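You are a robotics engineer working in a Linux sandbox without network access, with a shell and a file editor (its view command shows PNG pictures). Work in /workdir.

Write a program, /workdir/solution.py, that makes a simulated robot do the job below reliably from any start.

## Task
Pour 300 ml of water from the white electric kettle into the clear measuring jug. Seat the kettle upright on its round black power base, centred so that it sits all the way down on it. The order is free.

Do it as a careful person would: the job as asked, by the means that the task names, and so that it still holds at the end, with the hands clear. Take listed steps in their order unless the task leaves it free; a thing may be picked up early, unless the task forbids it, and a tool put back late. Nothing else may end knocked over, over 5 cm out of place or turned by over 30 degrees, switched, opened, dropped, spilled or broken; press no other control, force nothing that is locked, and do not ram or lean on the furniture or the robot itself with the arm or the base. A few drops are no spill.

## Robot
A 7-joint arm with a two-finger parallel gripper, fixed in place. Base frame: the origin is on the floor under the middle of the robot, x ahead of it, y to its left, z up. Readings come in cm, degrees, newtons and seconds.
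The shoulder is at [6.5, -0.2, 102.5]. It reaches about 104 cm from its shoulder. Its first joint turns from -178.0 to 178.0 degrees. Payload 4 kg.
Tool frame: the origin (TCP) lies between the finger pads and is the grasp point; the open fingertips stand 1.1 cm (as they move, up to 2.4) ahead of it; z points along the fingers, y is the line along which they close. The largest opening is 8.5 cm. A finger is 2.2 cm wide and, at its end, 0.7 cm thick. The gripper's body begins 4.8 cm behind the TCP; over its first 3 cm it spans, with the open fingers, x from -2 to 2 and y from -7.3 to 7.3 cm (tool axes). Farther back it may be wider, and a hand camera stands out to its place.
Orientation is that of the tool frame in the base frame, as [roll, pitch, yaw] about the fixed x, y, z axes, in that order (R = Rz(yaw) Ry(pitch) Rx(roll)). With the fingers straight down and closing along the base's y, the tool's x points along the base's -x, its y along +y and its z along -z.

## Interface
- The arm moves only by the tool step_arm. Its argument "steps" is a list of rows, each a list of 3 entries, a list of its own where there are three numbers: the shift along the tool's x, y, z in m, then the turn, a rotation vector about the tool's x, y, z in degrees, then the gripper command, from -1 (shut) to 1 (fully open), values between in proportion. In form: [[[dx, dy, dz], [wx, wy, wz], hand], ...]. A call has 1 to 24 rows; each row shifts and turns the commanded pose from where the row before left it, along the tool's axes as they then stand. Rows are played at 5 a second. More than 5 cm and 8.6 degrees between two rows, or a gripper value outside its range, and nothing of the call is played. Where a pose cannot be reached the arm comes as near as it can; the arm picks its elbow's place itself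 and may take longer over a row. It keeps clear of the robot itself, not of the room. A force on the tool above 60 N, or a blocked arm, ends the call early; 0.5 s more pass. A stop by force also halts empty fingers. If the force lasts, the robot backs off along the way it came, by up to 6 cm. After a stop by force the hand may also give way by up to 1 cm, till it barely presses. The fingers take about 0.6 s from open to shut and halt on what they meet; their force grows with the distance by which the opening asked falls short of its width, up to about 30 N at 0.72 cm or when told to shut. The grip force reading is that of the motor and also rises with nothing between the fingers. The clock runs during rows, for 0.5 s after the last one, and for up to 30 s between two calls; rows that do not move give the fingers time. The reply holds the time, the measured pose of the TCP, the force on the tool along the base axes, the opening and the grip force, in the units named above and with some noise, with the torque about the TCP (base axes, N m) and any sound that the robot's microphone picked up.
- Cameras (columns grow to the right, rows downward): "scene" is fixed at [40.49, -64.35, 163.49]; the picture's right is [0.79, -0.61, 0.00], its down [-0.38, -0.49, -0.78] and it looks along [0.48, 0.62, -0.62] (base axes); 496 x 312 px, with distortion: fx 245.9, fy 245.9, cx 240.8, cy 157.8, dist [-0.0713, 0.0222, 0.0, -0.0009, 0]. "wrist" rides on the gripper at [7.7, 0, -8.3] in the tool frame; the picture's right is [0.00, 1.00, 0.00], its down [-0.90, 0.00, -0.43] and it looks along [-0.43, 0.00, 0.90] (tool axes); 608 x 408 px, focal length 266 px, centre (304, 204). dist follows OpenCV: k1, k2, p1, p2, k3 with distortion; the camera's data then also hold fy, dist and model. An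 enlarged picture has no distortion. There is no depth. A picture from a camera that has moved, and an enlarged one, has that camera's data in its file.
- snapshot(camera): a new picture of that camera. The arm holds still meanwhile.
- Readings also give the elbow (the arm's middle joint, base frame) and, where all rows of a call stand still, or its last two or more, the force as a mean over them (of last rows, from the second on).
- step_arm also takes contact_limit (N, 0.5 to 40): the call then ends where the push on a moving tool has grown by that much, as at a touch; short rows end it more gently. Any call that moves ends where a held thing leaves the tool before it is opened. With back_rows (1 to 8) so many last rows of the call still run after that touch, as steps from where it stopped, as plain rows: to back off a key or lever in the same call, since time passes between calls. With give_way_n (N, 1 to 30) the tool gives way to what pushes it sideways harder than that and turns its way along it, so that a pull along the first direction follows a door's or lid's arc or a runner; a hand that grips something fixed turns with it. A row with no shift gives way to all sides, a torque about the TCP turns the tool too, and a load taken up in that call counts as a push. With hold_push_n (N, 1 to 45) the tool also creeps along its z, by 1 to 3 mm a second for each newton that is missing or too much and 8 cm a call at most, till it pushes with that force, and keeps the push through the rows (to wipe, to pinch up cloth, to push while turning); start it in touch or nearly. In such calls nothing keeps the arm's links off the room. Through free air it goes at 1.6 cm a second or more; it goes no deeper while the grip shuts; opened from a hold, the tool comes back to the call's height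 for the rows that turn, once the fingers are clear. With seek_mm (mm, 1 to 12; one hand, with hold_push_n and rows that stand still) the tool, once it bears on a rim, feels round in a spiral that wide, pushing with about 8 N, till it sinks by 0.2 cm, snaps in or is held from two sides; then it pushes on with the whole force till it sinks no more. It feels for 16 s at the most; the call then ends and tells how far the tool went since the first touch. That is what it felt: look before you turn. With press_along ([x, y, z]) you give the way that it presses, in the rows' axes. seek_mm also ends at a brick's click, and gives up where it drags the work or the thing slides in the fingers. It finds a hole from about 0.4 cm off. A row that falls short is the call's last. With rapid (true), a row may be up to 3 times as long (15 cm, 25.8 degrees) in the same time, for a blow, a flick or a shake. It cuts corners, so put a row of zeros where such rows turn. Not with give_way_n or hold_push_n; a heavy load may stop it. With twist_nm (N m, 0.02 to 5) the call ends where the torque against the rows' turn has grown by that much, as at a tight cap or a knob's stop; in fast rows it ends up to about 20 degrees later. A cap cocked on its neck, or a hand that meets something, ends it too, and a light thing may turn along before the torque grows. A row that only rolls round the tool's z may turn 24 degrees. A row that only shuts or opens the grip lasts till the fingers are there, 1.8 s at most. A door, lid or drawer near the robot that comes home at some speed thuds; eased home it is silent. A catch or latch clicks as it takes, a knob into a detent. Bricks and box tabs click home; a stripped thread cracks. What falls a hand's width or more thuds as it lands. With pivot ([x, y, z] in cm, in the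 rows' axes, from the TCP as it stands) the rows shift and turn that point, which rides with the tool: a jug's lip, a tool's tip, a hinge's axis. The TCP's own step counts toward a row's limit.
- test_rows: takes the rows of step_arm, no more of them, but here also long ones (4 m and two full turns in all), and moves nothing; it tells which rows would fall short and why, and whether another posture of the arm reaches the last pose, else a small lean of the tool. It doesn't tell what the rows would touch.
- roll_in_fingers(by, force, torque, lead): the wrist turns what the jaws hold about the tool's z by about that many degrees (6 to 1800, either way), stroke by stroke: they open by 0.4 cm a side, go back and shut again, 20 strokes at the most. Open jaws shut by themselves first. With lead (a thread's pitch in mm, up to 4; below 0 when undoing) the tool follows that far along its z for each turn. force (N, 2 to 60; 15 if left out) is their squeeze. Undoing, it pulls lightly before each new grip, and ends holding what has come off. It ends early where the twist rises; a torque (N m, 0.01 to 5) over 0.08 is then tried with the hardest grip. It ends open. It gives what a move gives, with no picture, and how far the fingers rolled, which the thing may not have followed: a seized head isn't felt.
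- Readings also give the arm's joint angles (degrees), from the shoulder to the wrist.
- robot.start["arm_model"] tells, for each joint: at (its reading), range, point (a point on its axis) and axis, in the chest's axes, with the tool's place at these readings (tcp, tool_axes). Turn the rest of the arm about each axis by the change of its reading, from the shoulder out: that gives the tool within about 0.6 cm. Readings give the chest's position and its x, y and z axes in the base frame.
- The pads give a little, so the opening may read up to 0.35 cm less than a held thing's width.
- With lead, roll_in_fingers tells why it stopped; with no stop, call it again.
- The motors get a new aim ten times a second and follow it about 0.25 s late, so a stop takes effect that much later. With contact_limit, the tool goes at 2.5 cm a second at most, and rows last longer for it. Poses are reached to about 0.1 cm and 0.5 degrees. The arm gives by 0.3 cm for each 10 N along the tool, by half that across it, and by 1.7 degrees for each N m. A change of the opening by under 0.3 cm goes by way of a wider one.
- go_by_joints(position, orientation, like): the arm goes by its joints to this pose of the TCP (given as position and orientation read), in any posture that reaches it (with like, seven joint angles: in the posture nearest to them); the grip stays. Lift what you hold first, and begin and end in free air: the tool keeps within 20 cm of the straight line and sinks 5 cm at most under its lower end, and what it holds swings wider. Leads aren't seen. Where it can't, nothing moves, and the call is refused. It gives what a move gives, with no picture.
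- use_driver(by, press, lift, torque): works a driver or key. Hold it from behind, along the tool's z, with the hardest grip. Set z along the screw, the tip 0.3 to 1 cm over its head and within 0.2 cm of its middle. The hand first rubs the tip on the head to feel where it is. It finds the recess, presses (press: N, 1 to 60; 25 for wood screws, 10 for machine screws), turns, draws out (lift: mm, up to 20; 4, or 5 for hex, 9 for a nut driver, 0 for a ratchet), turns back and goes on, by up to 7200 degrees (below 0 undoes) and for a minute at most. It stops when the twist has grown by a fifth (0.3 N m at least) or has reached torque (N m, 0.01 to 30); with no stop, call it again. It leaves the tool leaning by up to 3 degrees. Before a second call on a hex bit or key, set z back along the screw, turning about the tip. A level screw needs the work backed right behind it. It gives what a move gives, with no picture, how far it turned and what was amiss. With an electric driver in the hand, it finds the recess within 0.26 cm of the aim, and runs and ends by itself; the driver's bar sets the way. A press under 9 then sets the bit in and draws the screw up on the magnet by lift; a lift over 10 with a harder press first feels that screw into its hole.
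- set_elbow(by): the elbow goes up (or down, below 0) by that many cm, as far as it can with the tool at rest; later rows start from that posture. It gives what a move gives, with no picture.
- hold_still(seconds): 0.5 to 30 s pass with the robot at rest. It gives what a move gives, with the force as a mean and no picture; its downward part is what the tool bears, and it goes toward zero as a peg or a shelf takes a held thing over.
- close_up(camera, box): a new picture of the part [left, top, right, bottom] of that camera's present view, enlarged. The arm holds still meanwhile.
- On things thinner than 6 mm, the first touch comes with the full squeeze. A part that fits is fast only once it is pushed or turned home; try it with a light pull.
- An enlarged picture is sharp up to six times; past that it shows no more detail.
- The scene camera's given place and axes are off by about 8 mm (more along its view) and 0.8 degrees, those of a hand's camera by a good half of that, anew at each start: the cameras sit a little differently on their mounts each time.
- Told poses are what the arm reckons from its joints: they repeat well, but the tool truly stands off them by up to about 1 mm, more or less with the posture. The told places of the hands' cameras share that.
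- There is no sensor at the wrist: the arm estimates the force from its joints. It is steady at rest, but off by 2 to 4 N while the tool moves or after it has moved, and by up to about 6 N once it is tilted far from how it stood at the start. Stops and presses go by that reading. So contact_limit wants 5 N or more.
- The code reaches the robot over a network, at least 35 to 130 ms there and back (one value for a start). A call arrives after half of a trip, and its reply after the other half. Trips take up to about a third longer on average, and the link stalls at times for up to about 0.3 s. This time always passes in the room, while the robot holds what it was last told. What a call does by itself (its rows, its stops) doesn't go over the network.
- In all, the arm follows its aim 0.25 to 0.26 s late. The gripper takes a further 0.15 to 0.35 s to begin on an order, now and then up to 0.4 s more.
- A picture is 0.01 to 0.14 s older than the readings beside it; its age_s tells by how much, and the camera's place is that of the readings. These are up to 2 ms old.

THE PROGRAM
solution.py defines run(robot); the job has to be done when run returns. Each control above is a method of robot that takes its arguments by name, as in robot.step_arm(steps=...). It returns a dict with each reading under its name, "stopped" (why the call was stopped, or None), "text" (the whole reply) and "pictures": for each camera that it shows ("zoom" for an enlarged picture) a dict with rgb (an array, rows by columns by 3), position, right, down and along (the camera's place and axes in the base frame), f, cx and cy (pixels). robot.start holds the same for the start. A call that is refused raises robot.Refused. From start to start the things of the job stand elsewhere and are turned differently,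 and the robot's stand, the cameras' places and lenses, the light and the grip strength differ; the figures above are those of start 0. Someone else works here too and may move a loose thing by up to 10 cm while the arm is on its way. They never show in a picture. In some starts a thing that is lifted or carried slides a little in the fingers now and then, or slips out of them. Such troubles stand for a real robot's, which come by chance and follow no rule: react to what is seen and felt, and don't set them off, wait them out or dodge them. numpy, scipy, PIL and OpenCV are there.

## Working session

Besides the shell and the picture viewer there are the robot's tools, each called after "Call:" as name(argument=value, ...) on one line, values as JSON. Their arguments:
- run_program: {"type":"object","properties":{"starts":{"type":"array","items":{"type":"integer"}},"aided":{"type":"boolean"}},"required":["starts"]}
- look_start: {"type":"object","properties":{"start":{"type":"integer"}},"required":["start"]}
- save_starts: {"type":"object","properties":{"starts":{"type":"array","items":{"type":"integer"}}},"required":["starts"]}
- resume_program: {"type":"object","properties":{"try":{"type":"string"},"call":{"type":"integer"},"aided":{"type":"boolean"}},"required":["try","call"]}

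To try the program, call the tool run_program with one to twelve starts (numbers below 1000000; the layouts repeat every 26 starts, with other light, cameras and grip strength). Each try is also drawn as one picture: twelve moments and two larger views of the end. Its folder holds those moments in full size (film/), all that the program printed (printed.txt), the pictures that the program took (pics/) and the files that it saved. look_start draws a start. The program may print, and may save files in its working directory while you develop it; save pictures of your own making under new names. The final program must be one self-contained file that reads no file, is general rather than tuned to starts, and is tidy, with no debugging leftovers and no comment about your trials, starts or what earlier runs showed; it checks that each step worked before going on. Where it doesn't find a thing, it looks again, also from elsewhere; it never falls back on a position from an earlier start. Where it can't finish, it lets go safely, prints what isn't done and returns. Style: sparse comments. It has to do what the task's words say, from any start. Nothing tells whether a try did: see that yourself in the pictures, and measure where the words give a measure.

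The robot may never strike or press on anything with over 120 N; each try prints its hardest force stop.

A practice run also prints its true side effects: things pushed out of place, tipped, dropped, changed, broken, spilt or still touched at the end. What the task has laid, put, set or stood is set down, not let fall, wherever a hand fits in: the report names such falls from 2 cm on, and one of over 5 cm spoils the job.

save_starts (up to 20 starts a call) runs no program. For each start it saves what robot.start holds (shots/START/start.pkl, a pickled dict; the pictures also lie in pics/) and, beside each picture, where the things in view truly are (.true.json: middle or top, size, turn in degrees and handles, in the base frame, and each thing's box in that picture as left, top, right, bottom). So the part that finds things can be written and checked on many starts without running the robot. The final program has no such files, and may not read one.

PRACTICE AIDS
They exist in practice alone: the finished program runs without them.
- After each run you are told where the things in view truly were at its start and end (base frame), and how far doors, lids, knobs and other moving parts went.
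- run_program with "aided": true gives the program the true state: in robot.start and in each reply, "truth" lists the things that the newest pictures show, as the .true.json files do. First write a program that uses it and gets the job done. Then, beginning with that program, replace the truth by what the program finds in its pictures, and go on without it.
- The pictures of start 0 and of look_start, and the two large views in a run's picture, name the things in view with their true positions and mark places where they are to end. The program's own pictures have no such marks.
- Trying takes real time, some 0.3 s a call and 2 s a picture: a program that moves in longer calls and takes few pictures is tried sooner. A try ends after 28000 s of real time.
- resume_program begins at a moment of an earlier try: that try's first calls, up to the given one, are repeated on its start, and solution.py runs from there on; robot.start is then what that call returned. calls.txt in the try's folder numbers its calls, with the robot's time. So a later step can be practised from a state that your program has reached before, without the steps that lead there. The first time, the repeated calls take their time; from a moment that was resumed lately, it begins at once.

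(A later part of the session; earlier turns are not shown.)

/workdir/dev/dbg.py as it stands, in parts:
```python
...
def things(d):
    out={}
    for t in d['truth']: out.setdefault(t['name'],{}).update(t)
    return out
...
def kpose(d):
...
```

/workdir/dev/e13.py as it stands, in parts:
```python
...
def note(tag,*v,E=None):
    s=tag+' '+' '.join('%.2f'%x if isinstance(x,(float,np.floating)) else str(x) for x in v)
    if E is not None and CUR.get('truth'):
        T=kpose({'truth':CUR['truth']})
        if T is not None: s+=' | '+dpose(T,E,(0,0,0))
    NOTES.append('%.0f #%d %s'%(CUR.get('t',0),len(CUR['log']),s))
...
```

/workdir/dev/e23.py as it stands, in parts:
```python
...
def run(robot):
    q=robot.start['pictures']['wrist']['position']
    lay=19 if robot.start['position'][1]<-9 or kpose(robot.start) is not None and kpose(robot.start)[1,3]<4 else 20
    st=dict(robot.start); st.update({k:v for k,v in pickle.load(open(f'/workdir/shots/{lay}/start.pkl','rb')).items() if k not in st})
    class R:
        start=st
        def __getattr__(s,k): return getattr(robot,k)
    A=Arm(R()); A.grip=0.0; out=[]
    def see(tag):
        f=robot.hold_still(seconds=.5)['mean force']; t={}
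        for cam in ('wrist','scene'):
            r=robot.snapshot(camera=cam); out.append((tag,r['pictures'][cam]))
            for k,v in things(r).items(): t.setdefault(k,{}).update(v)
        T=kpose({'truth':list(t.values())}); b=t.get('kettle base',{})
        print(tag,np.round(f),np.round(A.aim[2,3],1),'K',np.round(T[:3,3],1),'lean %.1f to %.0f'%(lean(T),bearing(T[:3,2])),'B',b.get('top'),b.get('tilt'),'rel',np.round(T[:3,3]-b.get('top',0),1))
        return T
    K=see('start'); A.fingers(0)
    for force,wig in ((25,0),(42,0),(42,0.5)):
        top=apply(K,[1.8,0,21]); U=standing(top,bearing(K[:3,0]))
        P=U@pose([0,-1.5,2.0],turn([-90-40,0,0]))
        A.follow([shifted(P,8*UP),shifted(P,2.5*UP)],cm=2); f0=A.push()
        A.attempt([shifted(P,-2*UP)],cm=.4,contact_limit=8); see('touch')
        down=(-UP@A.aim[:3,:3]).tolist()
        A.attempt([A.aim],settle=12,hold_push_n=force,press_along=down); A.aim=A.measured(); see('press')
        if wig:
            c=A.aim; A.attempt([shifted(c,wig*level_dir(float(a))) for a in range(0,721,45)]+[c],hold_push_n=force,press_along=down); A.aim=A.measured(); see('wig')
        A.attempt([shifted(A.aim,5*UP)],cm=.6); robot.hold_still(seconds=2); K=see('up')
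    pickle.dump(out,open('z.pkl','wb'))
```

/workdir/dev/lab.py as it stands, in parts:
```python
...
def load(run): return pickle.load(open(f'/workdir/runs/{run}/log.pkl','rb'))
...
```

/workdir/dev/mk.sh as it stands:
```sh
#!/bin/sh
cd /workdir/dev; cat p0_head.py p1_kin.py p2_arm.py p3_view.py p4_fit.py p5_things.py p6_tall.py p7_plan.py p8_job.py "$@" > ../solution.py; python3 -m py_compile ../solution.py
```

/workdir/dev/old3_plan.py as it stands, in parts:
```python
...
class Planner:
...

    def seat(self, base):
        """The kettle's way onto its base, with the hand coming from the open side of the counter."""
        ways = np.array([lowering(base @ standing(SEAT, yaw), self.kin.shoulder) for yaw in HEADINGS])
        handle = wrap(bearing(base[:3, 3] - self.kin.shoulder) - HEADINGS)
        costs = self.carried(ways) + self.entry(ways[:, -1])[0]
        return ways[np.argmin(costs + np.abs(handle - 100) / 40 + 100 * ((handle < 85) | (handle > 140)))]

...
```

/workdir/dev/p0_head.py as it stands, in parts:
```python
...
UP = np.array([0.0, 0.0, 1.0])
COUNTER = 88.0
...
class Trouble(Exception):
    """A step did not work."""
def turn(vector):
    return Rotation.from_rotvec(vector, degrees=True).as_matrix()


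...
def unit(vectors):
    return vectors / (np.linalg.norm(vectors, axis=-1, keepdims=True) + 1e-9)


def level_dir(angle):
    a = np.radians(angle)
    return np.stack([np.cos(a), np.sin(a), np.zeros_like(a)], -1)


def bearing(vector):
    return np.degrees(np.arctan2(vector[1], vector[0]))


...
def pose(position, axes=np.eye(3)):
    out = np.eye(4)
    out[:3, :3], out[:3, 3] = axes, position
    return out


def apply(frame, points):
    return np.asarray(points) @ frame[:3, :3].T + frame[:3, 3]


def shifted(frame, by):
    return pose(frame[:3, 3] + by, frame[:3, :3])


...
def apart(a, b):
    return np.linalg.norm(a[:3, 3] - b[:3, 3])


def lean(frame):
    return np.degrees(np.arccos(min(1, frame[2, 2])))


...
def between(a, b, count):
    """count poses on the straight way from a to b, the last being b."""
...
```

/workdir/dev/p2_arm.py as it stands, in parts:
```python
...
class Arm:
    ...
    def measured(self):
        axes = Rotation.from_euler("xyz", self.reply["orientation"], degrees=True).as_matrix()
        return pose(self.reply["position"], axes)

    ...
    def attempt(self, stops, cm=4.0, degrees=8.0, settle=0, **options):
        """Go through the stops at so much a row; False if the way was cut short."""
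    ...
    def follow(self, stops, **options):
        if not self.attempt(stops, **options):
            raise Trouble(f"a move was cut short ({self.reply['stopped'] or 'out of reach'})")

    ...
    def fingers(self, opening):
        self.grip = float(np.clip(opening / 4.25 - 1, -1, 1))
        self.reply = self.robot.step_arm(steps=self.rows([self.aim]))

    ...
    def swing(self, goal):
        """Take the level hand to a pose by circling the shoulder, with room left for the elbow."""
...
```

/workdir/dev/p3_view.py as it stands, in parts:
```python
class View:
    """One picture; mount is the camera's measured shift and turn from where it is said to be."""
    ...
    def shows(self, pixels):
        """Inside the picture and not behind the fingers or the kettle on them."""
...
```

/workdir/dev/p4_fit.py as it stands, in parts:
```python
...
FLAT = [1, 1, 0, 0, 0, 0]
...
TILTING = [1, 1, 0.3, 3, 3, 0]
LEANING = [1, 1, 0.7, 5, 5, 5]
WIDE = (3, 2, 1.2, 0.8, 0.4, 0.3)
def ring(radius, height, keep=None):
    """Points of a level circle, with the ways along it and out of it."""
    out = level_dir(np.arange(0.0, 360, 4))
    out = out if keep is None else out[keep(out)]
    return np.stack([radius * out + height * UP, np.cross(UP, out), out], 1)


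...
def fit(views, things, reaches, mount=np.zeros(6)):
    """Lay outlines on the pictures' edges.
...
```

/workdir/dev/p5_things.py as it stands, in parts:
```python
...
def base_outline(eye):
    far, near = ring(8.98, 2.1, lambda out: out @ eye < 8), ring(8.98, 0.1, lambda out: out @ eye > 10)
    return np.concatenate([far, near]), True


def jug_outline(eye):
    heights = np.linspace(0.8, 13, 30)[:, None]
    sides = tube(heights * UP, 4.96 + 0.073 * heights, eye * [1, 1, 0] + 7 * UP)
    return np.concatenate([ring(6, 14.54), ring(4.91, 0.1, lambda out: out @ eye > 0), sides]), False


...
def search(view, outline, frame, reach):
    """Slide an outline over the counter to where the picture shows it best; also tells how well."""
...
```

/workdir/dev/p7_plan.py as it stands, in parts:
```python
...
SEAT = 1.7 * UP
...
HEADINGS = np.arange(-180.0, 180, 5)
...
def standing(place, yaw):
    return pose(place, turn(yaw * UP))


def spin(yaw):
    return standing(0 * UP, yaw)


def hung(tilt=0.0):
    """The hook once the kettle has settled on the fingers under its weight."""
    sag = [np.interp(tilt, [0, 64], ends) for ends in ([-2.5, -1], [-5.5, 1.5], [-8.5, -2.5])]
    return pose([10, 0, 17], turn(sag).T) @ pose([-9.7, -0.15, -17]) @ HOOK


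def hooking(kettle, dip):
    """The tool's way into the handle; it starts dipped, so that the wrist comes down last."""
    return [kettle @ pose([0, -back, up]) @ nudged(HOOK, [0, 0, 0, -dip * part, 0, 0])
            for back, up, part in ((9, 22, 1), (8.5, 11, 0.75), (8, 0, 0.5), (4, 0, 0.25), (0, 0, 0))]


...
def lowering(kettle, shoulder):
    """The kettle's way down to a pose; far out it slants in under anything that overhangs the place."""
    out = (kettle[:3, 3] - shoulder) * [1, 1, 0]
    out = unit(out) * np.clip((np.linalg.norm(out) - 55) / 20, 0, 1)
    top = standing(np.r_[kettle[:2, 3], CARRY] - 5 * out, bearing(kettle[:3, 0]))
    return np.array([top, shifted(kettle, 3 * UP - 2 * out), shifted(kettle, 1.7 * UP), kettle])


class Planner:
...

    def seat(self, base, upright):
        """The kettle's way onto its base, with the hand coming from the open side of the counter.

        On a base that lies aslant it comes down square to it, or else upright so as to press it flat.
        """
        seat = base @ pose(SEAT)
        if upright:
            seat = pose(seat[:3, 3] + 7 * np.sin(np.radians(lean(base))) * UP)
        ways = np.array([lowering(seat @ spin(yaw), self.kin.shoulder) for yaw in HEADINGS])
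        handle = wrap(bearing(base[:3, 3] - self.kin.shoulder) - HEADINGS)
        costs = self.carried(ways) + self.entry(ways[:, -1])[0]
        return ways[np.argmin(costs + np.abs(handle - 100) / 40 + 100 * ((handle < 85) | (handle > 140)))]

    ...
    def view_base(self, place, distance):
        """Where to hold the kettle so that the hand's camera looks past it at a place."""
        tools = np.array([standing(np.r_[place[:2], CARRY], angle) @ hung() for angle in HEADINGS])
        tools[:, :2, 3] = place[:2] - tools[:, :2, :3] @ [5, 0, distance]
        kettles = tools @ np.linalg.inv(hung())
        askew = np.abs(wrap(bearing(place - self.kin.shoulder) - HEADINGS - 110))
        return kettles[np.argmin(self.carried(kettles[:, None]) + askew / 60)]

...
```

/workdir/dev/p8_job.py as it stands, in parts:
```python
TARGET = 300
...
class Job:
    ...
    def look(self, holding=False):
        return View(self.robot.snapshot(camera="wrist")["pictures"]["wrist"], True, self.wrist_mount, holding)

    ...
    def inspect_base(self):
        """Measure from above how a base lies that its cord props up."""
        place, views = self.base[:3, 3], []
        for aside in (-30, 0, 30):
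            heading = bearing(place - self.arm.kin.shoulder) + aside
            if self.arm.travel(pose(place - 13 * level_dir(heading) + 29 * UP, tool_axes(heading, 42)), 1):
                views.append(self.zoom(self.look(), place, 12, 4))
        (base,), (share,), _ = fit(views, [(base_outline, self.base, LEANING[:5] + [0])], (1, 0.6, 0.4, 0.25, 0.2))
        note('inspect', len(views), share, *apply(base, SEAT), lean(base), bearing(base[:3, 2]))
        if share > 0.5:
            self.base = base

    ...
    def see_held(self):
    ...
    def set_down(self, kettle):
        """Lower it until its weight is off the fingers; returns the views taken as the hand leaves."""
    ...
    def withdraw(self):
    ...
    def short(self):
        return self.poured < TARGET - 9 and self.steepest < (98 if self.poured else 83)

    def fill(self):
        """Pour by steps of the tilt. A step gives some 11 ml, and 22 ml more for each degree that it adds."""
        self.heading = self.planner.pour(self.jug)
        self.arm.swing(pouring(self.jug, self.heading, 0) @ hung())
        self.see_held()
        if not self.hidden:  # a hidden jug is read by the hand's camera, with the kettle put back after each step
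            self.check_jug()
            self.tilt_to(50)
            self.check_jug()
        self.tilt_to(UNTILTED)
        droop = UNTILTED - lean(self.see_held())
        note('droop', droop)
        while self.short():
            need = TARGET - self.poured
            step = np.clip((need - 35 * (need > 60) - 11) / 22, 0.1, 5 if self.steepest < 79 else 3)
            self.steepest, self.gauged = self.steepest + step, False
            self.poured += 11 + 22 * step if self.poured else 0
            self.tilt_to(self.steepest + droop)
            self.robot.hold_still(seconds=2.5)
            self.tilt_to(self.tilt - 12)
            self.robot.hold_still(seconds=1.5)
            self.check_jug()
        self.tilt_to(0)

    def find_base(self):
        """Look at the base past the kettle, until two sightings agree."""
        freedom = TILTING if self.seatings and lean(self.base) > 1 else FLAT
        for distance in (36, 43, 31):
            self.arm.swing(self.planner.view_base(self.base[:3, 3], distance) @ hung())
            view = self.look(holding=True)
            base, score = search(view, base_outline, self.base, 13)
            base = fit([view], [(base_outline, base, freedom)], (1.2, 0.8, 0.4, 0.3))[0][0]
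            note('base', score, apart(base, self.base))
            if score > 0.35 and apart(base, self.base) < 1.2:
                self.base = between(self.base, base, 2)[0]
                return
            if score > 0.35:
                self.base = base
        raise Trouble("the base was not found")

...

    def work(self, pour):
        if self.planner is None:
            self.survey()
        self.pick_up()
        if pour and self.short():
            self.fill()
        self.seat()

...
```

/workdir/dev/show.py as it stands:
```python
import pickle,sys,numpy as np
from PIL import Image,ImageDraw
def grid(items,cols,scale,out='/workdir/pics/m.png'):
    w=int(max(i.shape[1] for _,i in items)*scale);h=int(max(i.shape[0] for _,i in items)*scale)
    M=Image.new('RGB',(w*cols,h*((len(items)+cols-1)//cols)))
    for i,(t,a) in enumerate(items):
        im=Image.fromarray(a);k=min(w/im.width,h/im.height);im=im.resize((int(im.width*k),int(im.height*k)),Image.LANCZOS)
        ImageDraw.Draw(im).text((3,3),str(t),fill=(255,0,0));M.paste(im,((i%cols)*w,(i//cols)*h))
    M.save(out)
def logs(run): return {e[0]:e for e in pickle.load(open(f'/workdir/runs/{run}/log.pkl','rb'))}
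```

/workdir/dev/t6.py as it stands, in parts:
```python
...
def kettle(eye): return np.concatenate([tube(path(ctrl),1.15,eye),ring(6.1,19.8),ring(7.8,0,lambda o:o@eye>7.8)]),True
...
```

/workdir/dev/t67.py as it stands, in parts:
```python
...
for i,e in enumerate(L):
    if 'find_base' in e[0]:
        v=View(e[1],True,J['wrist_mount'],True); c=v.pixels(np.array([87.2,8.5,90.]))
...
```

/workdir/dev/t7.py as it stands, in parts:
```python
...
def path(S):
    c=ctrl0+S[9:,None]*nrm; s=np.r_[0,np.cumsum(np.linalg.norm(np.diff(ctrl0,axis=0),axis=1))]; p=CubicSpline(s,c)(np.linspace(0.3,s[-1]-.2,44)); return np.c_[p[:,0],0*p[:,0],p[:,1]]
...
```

Call:
resume_program(try="050_start98", call=165, aided=true)

```text
start 98: the program crashed; ended at 225 s after 5 calls; force stops 0; side effects: none; picture: runs/053_start98/film.png
truly, at the start (base frame, cm): electric kettle middle [37.0, 25.9, 97.8], turned 175.0 degrees; measuring jug middle [40.2, -3.9, 95.2], turned -174.0 degrees; kettle base top [87.1, 8.5, 90.6], turned 125.0 degrees; kettle lid middle [39.8, 25.6, 107.9], turned to -0.0 degrees (shut 0.0, open 82.0); kettle switch middle [35.4, 35.7, 90.2], turned to -0.0 degrees (shut 0.0, open 14.0); teaspoon middle [56.0, 39.5, 88.7], turned -82.0 degrees
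truly, at the end (base frame, cm): electric kettle middle [86.2, 6.4, 100.9], turned -128.0 degrees; measuring jug middle [40.2, -3.9, 95.2], turned -174.0 degrees; kettle lid middle [88.6, 9.4, 110.6], turned to -0.0 degrees (shut 0.0, open 82.0); lunch box lid middle [102.1, 10.0, 115.0], turned to -0.0 degrees (shut 0.0, open 105.0); lunch box middle [102.4, 10.0, 110.4], turned -93.0 degrees; lid middle [89.0, -9.0, 104.7], turned -90.0 degrees; kettle switch middle [76.6, 9.8, 93.6], turned to -0.0 degrees (shut 0.0, open 14.0); cereal bowl middle [102.4, -12.0, 111.7], turned -90.0 degrees; teacup middle [102.4, 31.0, 111.4], turned -60.0 degrees; kettle base middle [87.2, 8.5, 90.0], turned 127.0 degrees; glass storage jar middle [89.0, -9.0, 96.2], turned -90.0 degrees; kitchen scale middle [70.2, -3.4, 88.9], turned -89.0 degrees; teapot lid middle [74.4, -22.5, 100.9], turned 0.0 degrees; dial middle [102.4, -27.0, 113.1], turned to 0.0 degrees (shut 0.0, open 355.0); kitchen timer middle [102.4, -27.0, 110.0], turned -90.0 degrees; kitchen scale tare button middle [61.6, -9.0, 89.9], slid to -0.0 (shut 0.0, open 0.2)
truly, parts that move: kettle lid turns from 0 (shut) to 82 (open) degrees: -0 at the start, -0 to -0 on the way, -0 at the end; kettle switch turns from 0 (shut) to 14 (open) degrees: -0 at the start, -0 to -0 on the way, -0 at the end; lunch box lid turns from 0 (shut) to 105 (open) degrees: -0 at the start, -0 to -0 on the way, -0 at the end; kitchen scale tare button slides from 0 (shut) to 2 (open) mm: -0 at the start, -0 to -0 on the way, -0 at the end; dial turns from 0 (shut) to 355 (open) degrees: 0 at the start, 0 to 0 on the way, 0 at the end
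start [-3.  0. -2.] 124.8 K [87.5  7.9 90.8] lean 6.4 to 52 B None 7 rel [87.5  7.9 90.8]
Traceback (most recent call last):
  File "solution.py", line 1143, in run
    A.follow([shifted(P,8*UP),shifted(P,2.5*UP)],cm=2); f0=A.push()
    ~~~~~~~~^^^^^^^^^^^^^^^^^^^^^^^^^^^^^^^^^^^^^^^^^^
  File "solution.py", line 186, in follow
    raise Trouble(f"a move was cut short ({self.reply['stopped'] or 'out of reach'})")
<run_path>.Trouble: a move was cut short (out of reach)
```

```bash
cd /workdir/dev; sed -i 's/U=standing(top,bearing(K\[:3,0\]))/U=standing(top,bearing(top-A.kin.shoulder)-95)/; s/np.round(T\[:3,3\]-b.get(.top.,0),1)/np.round(T[:3,3]-b.get("centre",0),1)/; s/b.get(.top.),b.get/b.get("centre"),b.get/' e23.py; ./mk.sh dbg.py e23.py; tail -22 e23.py | cut -c1-200
```

```text
        def __getattr__(s,k): return getattr(robot,k)
    A=Arm(R()); A.grip=0.0; out=[]
    def see(tag):
        f=robot.hold_still(seconds=.5)['mean force']; t={}
        for cam in ('wrist','scene'):
            r=robot.snapshot(camera=cam); out.append((tag,r['pictures'][cam]))
            for k,v in things(r).items(): t.setdefault(k,{}).update(v)
        T=kpose({'truth':list(t.values())}); b=t.get('kettle base',{})
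        print(tag,np.round(f),np.round(A.aim[2,3],1),'K',np.round(T[:3,3],1),'lean %.1f to %.0f'%(lean(T),bearing(T[:3,2])),'B',b.get("centre"),b.get('tilt'),'rel',np.round(T[:3,3]-b.get("centre",0),1
        return T
    K=see('start'); A.fingers(0)
    for force,wig in ((25,0),(42,0),(42,0.5)):
        top=apply(K,[1.8,0,21]); U=standing(top,bearing(top-A.kin.shoulder)-95)
        P=U@pose([0,-1.5,2.0],turn([-90-40,0,0]))
        A.follow([shifted(P,8*UP),shifted(P,2.5*UP)],cm=2); f0=A.push()
        A.attempt([shifted(P,-2*UP)],cm=.4,contact_limit=8); see('touch')
        down=(-UP@A.aim[:3,:3]).tolist()
        A.attempt([A.aim],settle=12,hold_push_n=force,press_along=down); A.aim=A.measured(); see('press')
        if wig:
            c=A.aim; A.attempt([shifted(c,wig*level_dir(float(a))) for a in range(0,721,45)]+[c],hold_push_n=force,press_along=down); A.aim=A.measured(); see('wig')
        A.attempt([shifted(A.aim,5*UP)],cm=.6); robot.hold_still(seconds=2); K=see('up')
    pickle.dump(out,open('z.pkl','wb'))
```

Call:
resume_program(try="050_start98", call=165, aided=true)

```text
start 98: the program ran to its end; ended at 281 s after 53 calls; force stops 0; side effects: none; picture: runs/054_start98/film.png
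truly, at the start (base frame, cm): electric kettle middle [37.0, 25.9, 97.8], turned 175.0 degrees; measuring jug middle [40.2, -3.9, 95.2], turned -174.0 degrees; kettle base top [87.1, 8.5, 90.6], turned 125.0 degrees; kettle lid middle [39.8, 25.6, 107.9], turned to -0.0 degrees (shut 0.0, open 82.0); kettle switch middle [35.4, 35.7, 90.2], turned to -0.0 degrees (shut 0.0, open 14.0); teaspoon middle [56.0, 39.5, 88.7], turned -82.0 degrees
truly, at the end (base frame, cm): electric kettle middle [86.4, 7.7, 99.9], turned -126.0 degrees; measuring jug middle [40.2, -3.9, 95.2], turned -174.0 degrees; kettle lid middle [88.2, 10.4, 109.9], turned to -0.0 degrees (shut 0.0, open 82.0); lunch box lid middle [102.1, 10.0, 115.0], turned to -0.0 degrees (shut 0.0, open 105.0); lunch box middle [102.4, 10.0, 110.4], turned -93.0 degrees; lid middle [89.0, -9.0, 104.7], turned -90.0 degrees; kettle base plug middle [96.9, 3.0, 97.5], turned -89.0 degrees; kettle switch middle [77.2, 11.0, 92.2], turned to 0.0 degrees (shut 0.0, open 14.0); teacup middle [102.4, 31.0, 111.4], turned -60.0 degrees; kettle base cord middle [89.1, 4.3, 89.7]; kettle base middle [87.6, 9.7, 89.5], turned 135.0 degrees; glass storage jar middle [89.0, -9.0, 96.2], turned -90.0 degrees; kitchen scale middle [70.2, -3.5, 88.9], turned -89.0 degrees; teapot lid middle [74.4, -22.5, 100.9], turned 0.0 degrees; kitchen scale tare button middle [61.7, -9.1, 89.9], slid to -0.0 (shut 0.0, open 0.2); teapot middle [74.0, -22.5, 93.9], turned 0.0 degrees
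truly, parts that move: kettle lid turns from 0 (shut) to 82 (open) degrees: -0 at the start, -0 to -0 on the way, -0 at the end; kettle switch turns from 0 (shut) to 14 (open) degrees: -0 at the start, -0 to -0 on the way, 0 at the end; lunch box lid turns from 0 (shut) to 105 (open) degrees: -0 at the start, -0 to -0 on the way, -0 at the end; kitchen scale tare button slides from 0 (shut) to 2 (open) mm: -0 at the start, -0 to -0 on the way, -0 at the end; dial turns from 0 (shut) to 355 (open) degrees: 0 at the start, 0 to 0 on the way, 0 at the end
start [-3.  0. -2.] 124.8 K [87.5  7.9 90.8] lean 6.4 to 52 B [87.2, 8.5, 90.0] 7 rel [ 0.3 -0.6  0.8]
touch [-1.  1.  2.] 113.5 K [87.5  7.8 90.9] lean 6.5 to 54 B [87.3, 8.5, 90.0] 7 rel [ 0.2 -0.7  0.9]
press [-4. -2. 25.] 113.0 K [87.6  8.1 90.4] lean 5.6 to 53 B [87.5, 8.8, 89.9] 5 rel [ 0.1 -0.7  0.5]
up [-2.  1.  1.] 118.0 K [87.6  8.3 90.5] lean 5.1 to 46 B [87.5, 8.9, 89.9] 6 rel [ 0.1 -0.6  0.6]
touch [-2. -1.  1.] 113.2 K [87.6  8.3 90.5] lean 5.3 to 46 B [87.4, 9.0, 89.9] 6 rel [ 0.2 -0.7  0.6]
press [-2.  1.  4.] 112.9 K [87.5  8.9 90.4] lean 5.4 to 40 B [87.4, 9.5, 89.9] 6 rel [ 0.1 -0.6  0.5]
up [-2.  1. -0.] 117.9 K [87.5  8.9 90.4] lean 5.4 to 40 B [87.4, 9.5, 89.9] 6 rel [ 0.1 -0.6  0.5]
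touch [-2. -1.  1.] 113.1 K [87.4  9.  90.4] lean 5.7 to 43 B [87.3, 9.6, 89.9] 6 rel [ 0.1 -0.6  0.5]
press [-2. -1.  2.] 112.5 K [88.2  9.6 90. ] lean 2.7 to 73 B [87.6, 9.6, 89.5] 3 rel [0.6 0.  0.5]
wig [-5. -0.  3.] 112.5 K [88.2  9.7 90. ] lean 3.1 to 67 B [87.6, 9.7, 89.5] 3 rel [ 0.6 -0.   0.5]
up [-2. -1.  0.] 117.5 K [88.3  9.8 90. ] lean 2.7 to 87 B [87.6, 9.7, 89.5] 3 rel [0.7 0.1 0.5]
```

```bash
cd /workdir/dev; tail -56 ../runs/054_start98/calls.txt | grep -v snapshot | cut -c1-150 | tr '\n' ';'; python3 - <<'E'
exec(open('lab.py').read())
Z=pickle.load(open('/workdir/runs/054_start98/z.pkl','rb')); it=[]
for i,(t,p) in enumerate(Z):
    if p['rgb'].shape[1]>600 and i in (0,2,4,10,16,20): it.append((t+str(i),(255*(p['rgb']/255.)**.55).astype(np.uint8)))
grid(it,3,.8)
E
```

```text
164 220.7 s step_arm;166 221.9 s hold_still;169 223.3 s step_arm;170 225.7 s step_arm;171 226.7 s hold_still;172 229.7 s step_arm;173 230.7 s hold_still;176 234.0 s step_arm;177 235.1 s hold_still;180 237.5 s step_arm;181 240.1 s hold_still;182 241.2 s hold_still;185 242.8 s step_arm;186 243.9 s hold_still;187 245.4 s step_arm;188 246.4 s hold_still;191 250.2 s step_arm;192 251.3 s hold_still;195 253.8 s step_arm;196 256.3 s hold_still;197 257.4 s hold_still;200 259.1 s step_arm;201 260.1 s hold_still;202 262.9 s step_arm;203 264.0 s hold_still;206 267.7 s step_arm;207 268.8 s hold_still;210 273.6 s step_arm;211 274.6 s hold_still;214 277.1 s step_arm;215 279.7 s hold_still;216 280.8 s hold_still;
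```

View /workdir/pics/m.png

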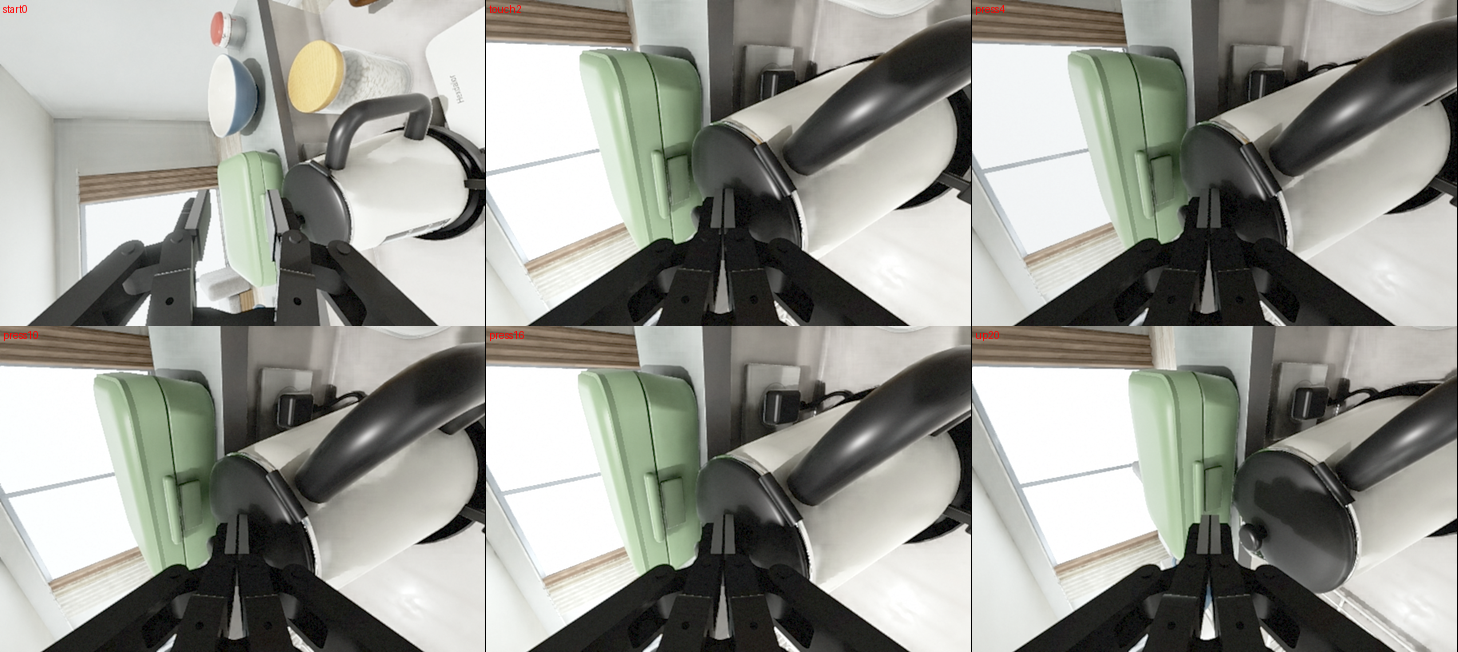

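```bash
cd /workdir/dev; cat > t68.py <<'E'
exec(open('lab.py').read())
L=load('050_start1060'); it=[]
for i in (35,36,37):
    im=L[i][1]['rgb']; h,w=im.shape[:2]; im=im[h//3:,w//2-150:w//2+150]
    lo,hi=np.percentile(im,[2,99]); it.append((str(i),(np.clip((im-lo)/(hi-lo),0,1)**1.3*255).astype(np.uint8)))
grid(it,3,1.6)
E
python3 t68.py
cat > t69.py <<'E'
exec(open('lab.py').read())
import os
def rim_outline(eye): return ring(8.98,2.1),True
def both(eye): return np.concatenate([ring(8.98,2.1),ring(8.98,0.1,lambda out: out@eye>10)]),True
TR={12:([90.2,13.2,91.0],10,176),19:([82.7,.8,90.0],2.6,78),20:([87.1,8.5,90.6],6.7,44)}
for d in sorted(glob.glob('../runs/0[345]*')):
    s=int(d.split('start')[1])
    if s%26 not in TR or not os.path.exists(d+'/job.pkl') or not os.path.exists(d+'/log.pkl') or d[8:11]<'035': continue
    L=load(d[8:]); J=pickle.load(open(d+'/job.pkl','rb'))
    V=[View(e[1],True,J['wrist_mount']) for e in L if 'Zinspect' in e[0]][-3:]
    if not V: continue
    c,t,b=TR[s%26]; o=d[8:]
    for name,out in (('old',base_outline),('rim',rim_outline),('both',both)):
        for st in (pose([c[0]+.4,c[1]-.3,88.3]),):
            B=fit(V,[(base_outline,st,TILTING)],(1.5,1))[0][0]
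            (B,),(sh,),_=fit(V,[(out,B,LEANING[:5]+[0])],(1,.6,.4,.25,.2))
            o+=' | %s %.2f %s %.1f %.0f'%(name,sh,np.round(apply(B,SEAT)-c,1),lean(B),bearing(B[:3,2]))
    print(o)
E
python3 t69.py
```

```text
035_start12 | old 0.96 [-0.1 -0.   0.2] 10.0 179 | rim 0.94 [-0.1 -0.   0.2] 10.0 179 | both 0.94 [-0.1 -0.   0.2] 10.0 179
035_start20 | old 0.84 [-0.  -0.1  0.1] 6.5 46 | rim 0.90 [ 0.  -0.1  0.1] 6.4 40 | both 0.85 [ 0.  -0.1  0.1] 6.4 41
036_start12 | old 0.96 [-0.1 -0.   0.2] 9.9 179 | rim 0.94 [-0.1 -0.   0.2] 10.0 179 | both 0.94 [-0.1 -0.   0.2] 10.0 179
036_start20 | old 0.84 [-0.  -0.1  0.1] 6.4 45 | rim 0.90 [-0.  -0.1  0.1] 6.3 39 | both 0.84 [-0.  -0.1  0.1] 6.3 41
040_start12 | old 0.96 [-0.1  0.1  0.2] 10.0 176 | rim 0.94 [-0.1  0.   0.2] 10.2 179 | both 0.94 [-0.1  0.   0.2] 10.2 179
040_start19 | old 0.92 [0.  0.  0.3] 2.9 73 | rim 0.95 [-0.1 -0.   0.2] 2.5 126 | both 0.83 [-0.1 -0.   0.2] 2.6 128
040_start20 | old 0.83 [ 0.  -0.1  0.2] 6.9 39 | rim 0.91 [ 0.  -0.1  0.2] 6.9 39 | both 0.83 [ 0.  -0.1  0.2] 6.9 39
042_start150 | old 0.85 [0.1 0.  0.2] 6.9 43 | rim 0.95 [0.1 0.  0.2] 6.8 40 | both 0.86 [0.1 0.  0.2] 6.7 40
050_start1052 | old 0.89 [-0.1  0.2  0.3] 9.4 175 | rim 0.88 [-0.1  0.2  0.3] 9.5 179 | both 0.88 [-0.1  0.2  0.3] 9.5 179
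050_start1059 | old 0.93 [0.2 0.2 0.3] 2.4 72 | rim 0.97 [0.  0.2 0.3] 2.5 131 | both 0.85 [0.1 0.2 0.3] 2.6 132
050_start1060 | old 0.83 [ 0.  -0.   0.2] 6.6 43 | rim 0.69 [-0.2 -0.   0.2] 5.1 67 | both 0.85 [ 0.  -0.   0.2] 6.5 41
050_start72 | old 0.66 [0.3 0.2 0.4] 10.7 28 | rim 0.95 [-0.1  0.1  0.4] 7.0 38 | both 0.83 [-0.1  0.1  0.4] 7.0 38
050_start98 | old 0.83 [-0.  -0.   0.1] 6.8 48 | rim 0.87 [-0.  -0.1  0.1] 6.4 43 | both 0.83 [-0.  -0.1  0.1] 6.4 43
```

View /workdir/pics/m.png

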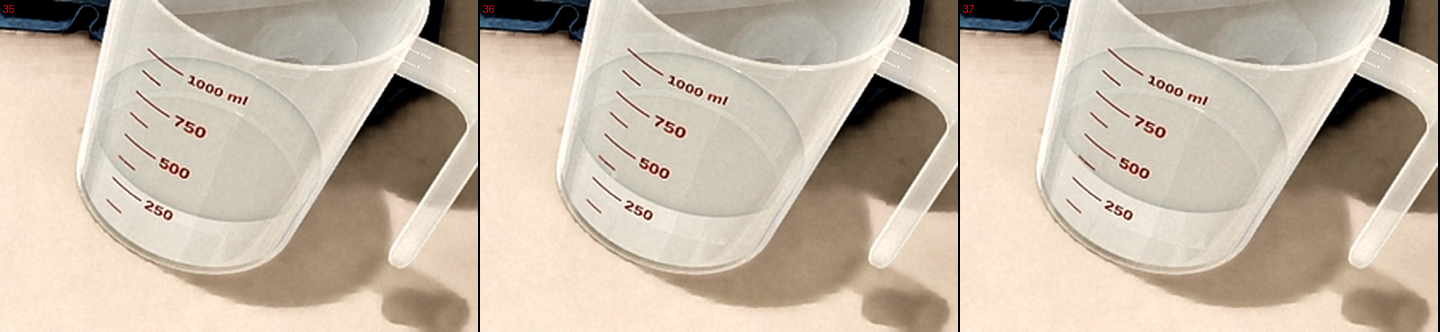

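```bash
cd /workdir/dev; cat > t70.py <<'E'
exec(open('lab.py').read())
import os
def both(eye): return np.concatenate([ring(8.98,2.1),ring(8.98,0.1,lambda out: out@eye>10)]),True
def truth(s):
    for f in glob.glob(f'/workdir/shots/{s%26}/pics/*.true.json'):
        T=json.load(open(f)); T=T if isinstance(T,list) else T.get('things',T)
        for t in T:
            if t['name']=='kettle base' and 'top' in t: return np.array(t['top'])
TR={12:(10,179),19:(2.5,128),20:(6.7,40)}; E=[]
for d in sorted(glob.glob('../runs/0[345]*')):
    s=int(d.split('start')[1])
    if not os.path.exists(d+'/job.pkl') or not os.path.exists(d+'/log.pkl') or d[8:11]<'035' or d[8:11] in('037','043','044','045'): continue
    L=load(d[8:]); J=pickle.load(open(d+'/job.pkl','rb')); c=truth(s)
    H=[e for e in L if 'find_base' in e[0]][:1]
    if not H or c is None: continue
    t,b=TR.get(s%26,(0,0)); R=turn(t*level_dir(b+90.)); B0=pose(c-R@SEAT,R)
    v=View(H[0][1],True,J['wrist_mount'],True)
    B,score=search(v,base_outline,B0,13); B=fit([v],[(base_outline,B,FLAT)],(1.2,.8,.4,.3))[0][0]
    e=(B-B0)[:2,3]; fin=apply(J['base'],SEAT)[:2]-c[:2]; sv=2*fin-e
    print('%s L%d %.2f held %.1f survey %.1f mean %.1f'%(d[8:].replace('_start',' '),s%26,score,*map(np.linalg.norm,(e,sv,fin))),end=' | ')
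    if s%26 not in TR: E.append([np.linalg.norm(x) for x in (e,sv,fin)])
print(); print(np.mean(E,0),np.max(E,0))
E
python3 t70.py
```

```text
035 0 L0 0.85 held 0.3 survey 0.1 mean 0.1 | 035 1 L1 0.94 held 0.2 survey 0.1 mean 0.1 | 035 10 L10 0.88 held 0.6 survey 3.1 mean 1.8 | 035 11 L11 0.86 held 1.3 survey 0.2 mean 0.7 | 035 12 L12 0.77 held 0.1 survey 0.5 mean 0.3 | 035 2 L2 0.77 held 0.2 survey 0.3 mean 0.2 | 035 20 L20 0.61 held 2.0 survey 1.8 mean 0.1 | 035 23 L23 0.93 held 0.4 survey 0.3 mean 0.2 | 035 3 L3 0.93 held 0.2 survey 0.1 mean 0.1 | 035 6 L6 0.72 held 0.3 survey 0.6 mean 0.4 | 035 7 L7 0.81 held 0.1 survey 0.2 mean 0.1 | 035 8 L8 0.93 held 0.3 survey 0.3 mean 0.3 | 036 12 L12 0.77 held 0.2 survey 0.9 mean 0.5 | 036 13 L13 0.92 held 0.2 survey 0.4 mean 0.2 | 036 14 L14 0.91 held 0.2 survey 0.3 mean 0.2 | 036 15 L15 0.91 held 0.2 survey 0.2 mean 0.2 | 036 16 L16 0.93 held 0.2 survey 0.1 mean 0.1 | 036 17 L17 0.86 held 0.2 survey 0.2 mean 0.2 | 036 20 L20 0.60 held 0.2 survey 2.6 mean 1.2 | 036 5 L5 0.91 held 0.2 survey 0.1 mean 0.1 | 036 9 L9 0.75 held 0.1 survey 0.1 mean 0.1 | 040 12 L12 0.79 held 0.2 survey 0.4 mean 0.3 | 040 18 L18 0.93 held 0.2 survey 0.1 mean 0.1 | 040 19 L19 0.65 held 0.1 survey 2.2 mean 1.0 | 040 20 L20 0.62 held 1.8 survey 1.9 mean 0.1 | 040 21 L21 0.90 held 0.5 survey 0.5 mean 0.5 | 040 22 L22 0.84 held 0.2 survey 0.1 mean 0.2 | 040 24 L24 0.77 held 0.2 survey 0.2 mean 0.1 | 040 25 L25 0.93 held 0.4 survey 0.2 mean 0.2 | 040 4 L4 0.93 held 0.3 survey 0.1 mean 0.1 | 040 5 L5 0.90 held 0.1 survey 0.2 mean 0.1 | 042 104 L0 0.81 held 0.4 survey 0.0 mean 0.2 | 042 131 L1 0.92 held 0.5 survey 0.2 mean 0.4 | 042 134 L4 0.92 held 0.4 survey 0.1 mean 0.2 | 042 136 L6 0.74 held 0.3 survey 0.2 mean 0.1 | 042 148 L18 0.93 held 0.3 survey 0.1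 mean 0.1 | 042 150 L20 0.60 held 0.2 survey 0.2 mean 0.0 | 042 153 L23 0.93 held 0.1 survey 0.1 mean 0.1 | 042 154 L24 0.74 held 0.3 survey 0.2 mean 0.2 | 047 1043 L3 0.90 held 0.2 survey 0.1 mean 0.1 | 047 1046 L6 0.66 held 0.2 survey 0.1 mean 0.1 | 047 1050 L10 0.92 held 0.1 survey 0.3 mean 0.1 | 050 1052 L12 0.80 held 0.2 survey 1.3 mean 0.6 | 050 1059 L19 0.67 held 0.0 survey 0.5 mean 0.3 | 050 1060 L20 0.59 held 1.9 survey 1.8 mean 0.1 | 050 1061 L21 0.93 held 0.3 survey 0.1 mean 0.2 | 050 72 L20 0.59 held 0.2 survey 12.3 mean 6.2 | 050 98 L20 0.58 held 0.1 survey 1.1 mean 0.5 | 
[0.29 0.28 0.24] [1.25 3.09 1.82]
```

```bash
cd /workdir/dev; cp p8_job.py old5_job.py; cp p7_plan.py old5_plan.py; cat ed.py; python3 - <<'E'
def sub(f,a,b):
    s=open(f).read(); assert s.count(a)==1,(f,a,s.count(a)); open(f,'w').write(s.replace(a,b))
sub('p5_things.py','''def jug_outline(eye):''','''def rim_outline(eye):
    """The base from close above, where all of its rim shows."""
    return np.concatenate([base_outline(eye)[0], ring(8.98, 2.1, lambda out: out @ eye >= 8)]), True


def jug_outline(eye):''')
sub('p8_job.py','''fit(views, [(base_outline, self.base, LEANING[:5] + [0])]''','''fit(views, [(rim_outline, self.base, LEANING[:5] + [0])]''')
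sub('p7_plan.py','''    def seat(self, base, upright):
        """The kettle's way onto its base, with the hand coming from the open side of the counter.

        On a base that lies aslant it comes down square to it, or else upright so as to press it flat.
        """
        seat = base @ pose(SEAT)
        if upright:
            seat = pose(seat[:3, 3] + 7 * np.sin(np.radians(lean(base))) * UP)
        ways = np.array([lowering(seat @ spin(yaw), self.kin.shoulder) for yaw in HEADINGS])
''','''    def seat(self, base):
        """The kettle's way squarely onto its base, with the hand coming from the open side of the counter."""
        ways = np.array([lowering(base @ standing(SEAT, yaw), self.kin.shoulder) for yaw in HEADINGS])
''')
sub('p8_job.py','''        note('droop', droop)
        while self.short():
            need = TARGET - self.poured
''','''        note('droop', droop)
        expected = 0
        while self.short():
            need = TARGET - max(self.poured, expected - 12)  # what a step has held back comes with the next
''')
sub('p8_job.py','''            self.poured += 11 + 22 * step if self.poured else 0
''','''            self.poured = expected = self.poured + 11 + 22 * step if self.poured else 0
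''')
s=open('p8_job.py').read(); a=s.index('    def find_base(self):'); b=s.index('    def work(self, pour):')
s=s[:a]+'''    def propped(self):
        return lean(self.base) > 1.2

    def find_base(self):
        """Look at the base past the kettle, until two sightings agree."""
        for distance in (36, 43, 31):
            self.arm.swing(self.planner.view_base(self.base[:3, 3], distance) @ hung())
            view = self.look(holding=True)
            base, score = search(view, base_outline, self.base, 13)
            base = fit([view], [(base_outline, base, FLAT)], (1.2, 0.8, 0.4, 0.3))[0][0]
            note('base', score, apart(base, self.base))
            if score < 0.35:
                continue
            if self.propped() and apart(base, self.base) < 2.5:  # from so low, its edge merges with its shadow
                return
            if apart(base, self.base) < 1.2:
                self.base = between(self.base, base, 2)[0]
                return
            self.base = base
        raise Trouble("the base was not found")

    def check_seat(self, views):
        """Measure how the kettle sits, and return how far it is off the middle."""
        (kettle,), (share,), _ = fit(views, [(kettle_outline, self.kettle, LEANING)], WIDE)
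        offset = np.linalg.norm((kettle[:3, 3] - apply(self.base, SEAT))[:2])
        note('seated', share, offset, kettle[2, 3] - COUNTER, lean(kettle), E=kettle)
        if share < 0.5:
            raise Trouble("the kettle is not where it was set down")
        self.kettle, height = kettle, kettle[2, 3] - COUNTER
        limits = (2, 2.45, 4.5) if self.propped() else (1.2, 2.3, 2)
        self.seated = height > 1 and np.less((offset, height, lean(kettle)), limits).all()
        return offset

    def press_home(self):
        """Press on the lid and rock the kettle a little, so that a cord under it or under its base gives way."""
        arm, lid = self.arm, apply(self.kettle, [1.8, 0, 20.7])
        tool = standing(lid, bearing(lid - arm.kin.shoulder) - 95) @ pose([0, -1.5, 2], turn([-128, 0, 0]))
        arm.fingers(0)
        arm.follow([shifted(tool, 5 * UP), shifted(tool, 2 * UP)], cm=2)
        if not arm.attempt([shifted(tool, -1.5 * UP)], cm=0.4, contact_limit=8):
            circles = [shifted(arm.aim, aside) for aside in 0.5 * level_dir(np.arange(0, 990, 45))]
            arm.attempt(circles + [arm.aim], hold_push_n=40, press_along=(-arm.aim[2, :3]).tolist())
        arm.attempt([shifted(arm.aim, 6 * UP)], cm=0.6, settle=2)
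        arm.aim = arm.measured()
        arm.follow(hooking(self.kettle, self.dip)[:3], cm=3, degrees=5)
        return self.withdraw()

    def seat(self):
        self.find_base()
        way = self.planner.seat(self.base)
        self.arm.swing(way[0] @ hung())
        slip = (self.see_held() - way[0])[:3, 3] * [1, 1, 0]
        way[:, :3, 3] -= slip - unit(slip) * min(0.25, np.linalg.norm(slip))
        note('slip', *slip)
        self.arm.follow(way[1:3] @ hung(), cm=1.5)
        self.seatings += 1
        offset = self.check_seat(self.set_down(way[3])[1:])
        for presses in range(4):
            if offset > 2.5 or (self.seated and (presses or not self.propped())):
                break
            offset = self.check_seat(self.press_home())

'''+s[b:]
open('p8_job.py','w').write(s)
E
cat > e22.py <<'E'

_cs=Job.check_seat
def cs2(self,views):
    try: return _cs(self,views)
    finally:
        t={}
        for e in CUR['log'][-3:]:
            for k,v in things({'truth':e[5] or []}).items(): t.setdefault(k,{}).update(v)
        T=kpose({'truth':list(t.values())}); b=t.get('kettle base',{})
        if T is not None:
            c=np.array(b.get('centre',[0,0,0]))
            print('seat',self.seatings,self.seated,'K',np.round(T[:3,3],1),'lean %.1f to %.0f'%(lean(T),bearing(T[:3,2])),'B',b.get('centre'),b.get('tilt'),'rel',np.round(T[:3,3]-c,1),'est %.2f %.1f'%(self.kettle[2,3],lean(self.kettle)))
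Job.check_seat=cs2
E
./mk.sh dbg.py e13.py e22.py && echo ok
```

```text
def sub(f,a,b):
    s=open(f).read(); assert a in s,(f,a); open(f,'w').write(s.replace(a,b))
def cut(f,a,b,new):
    s=open(f).read(); i=s.index(a); j=s.index(b,i) if b else len(s); open(f,'w').write(s[:i]+new+s[j:])
ok
```

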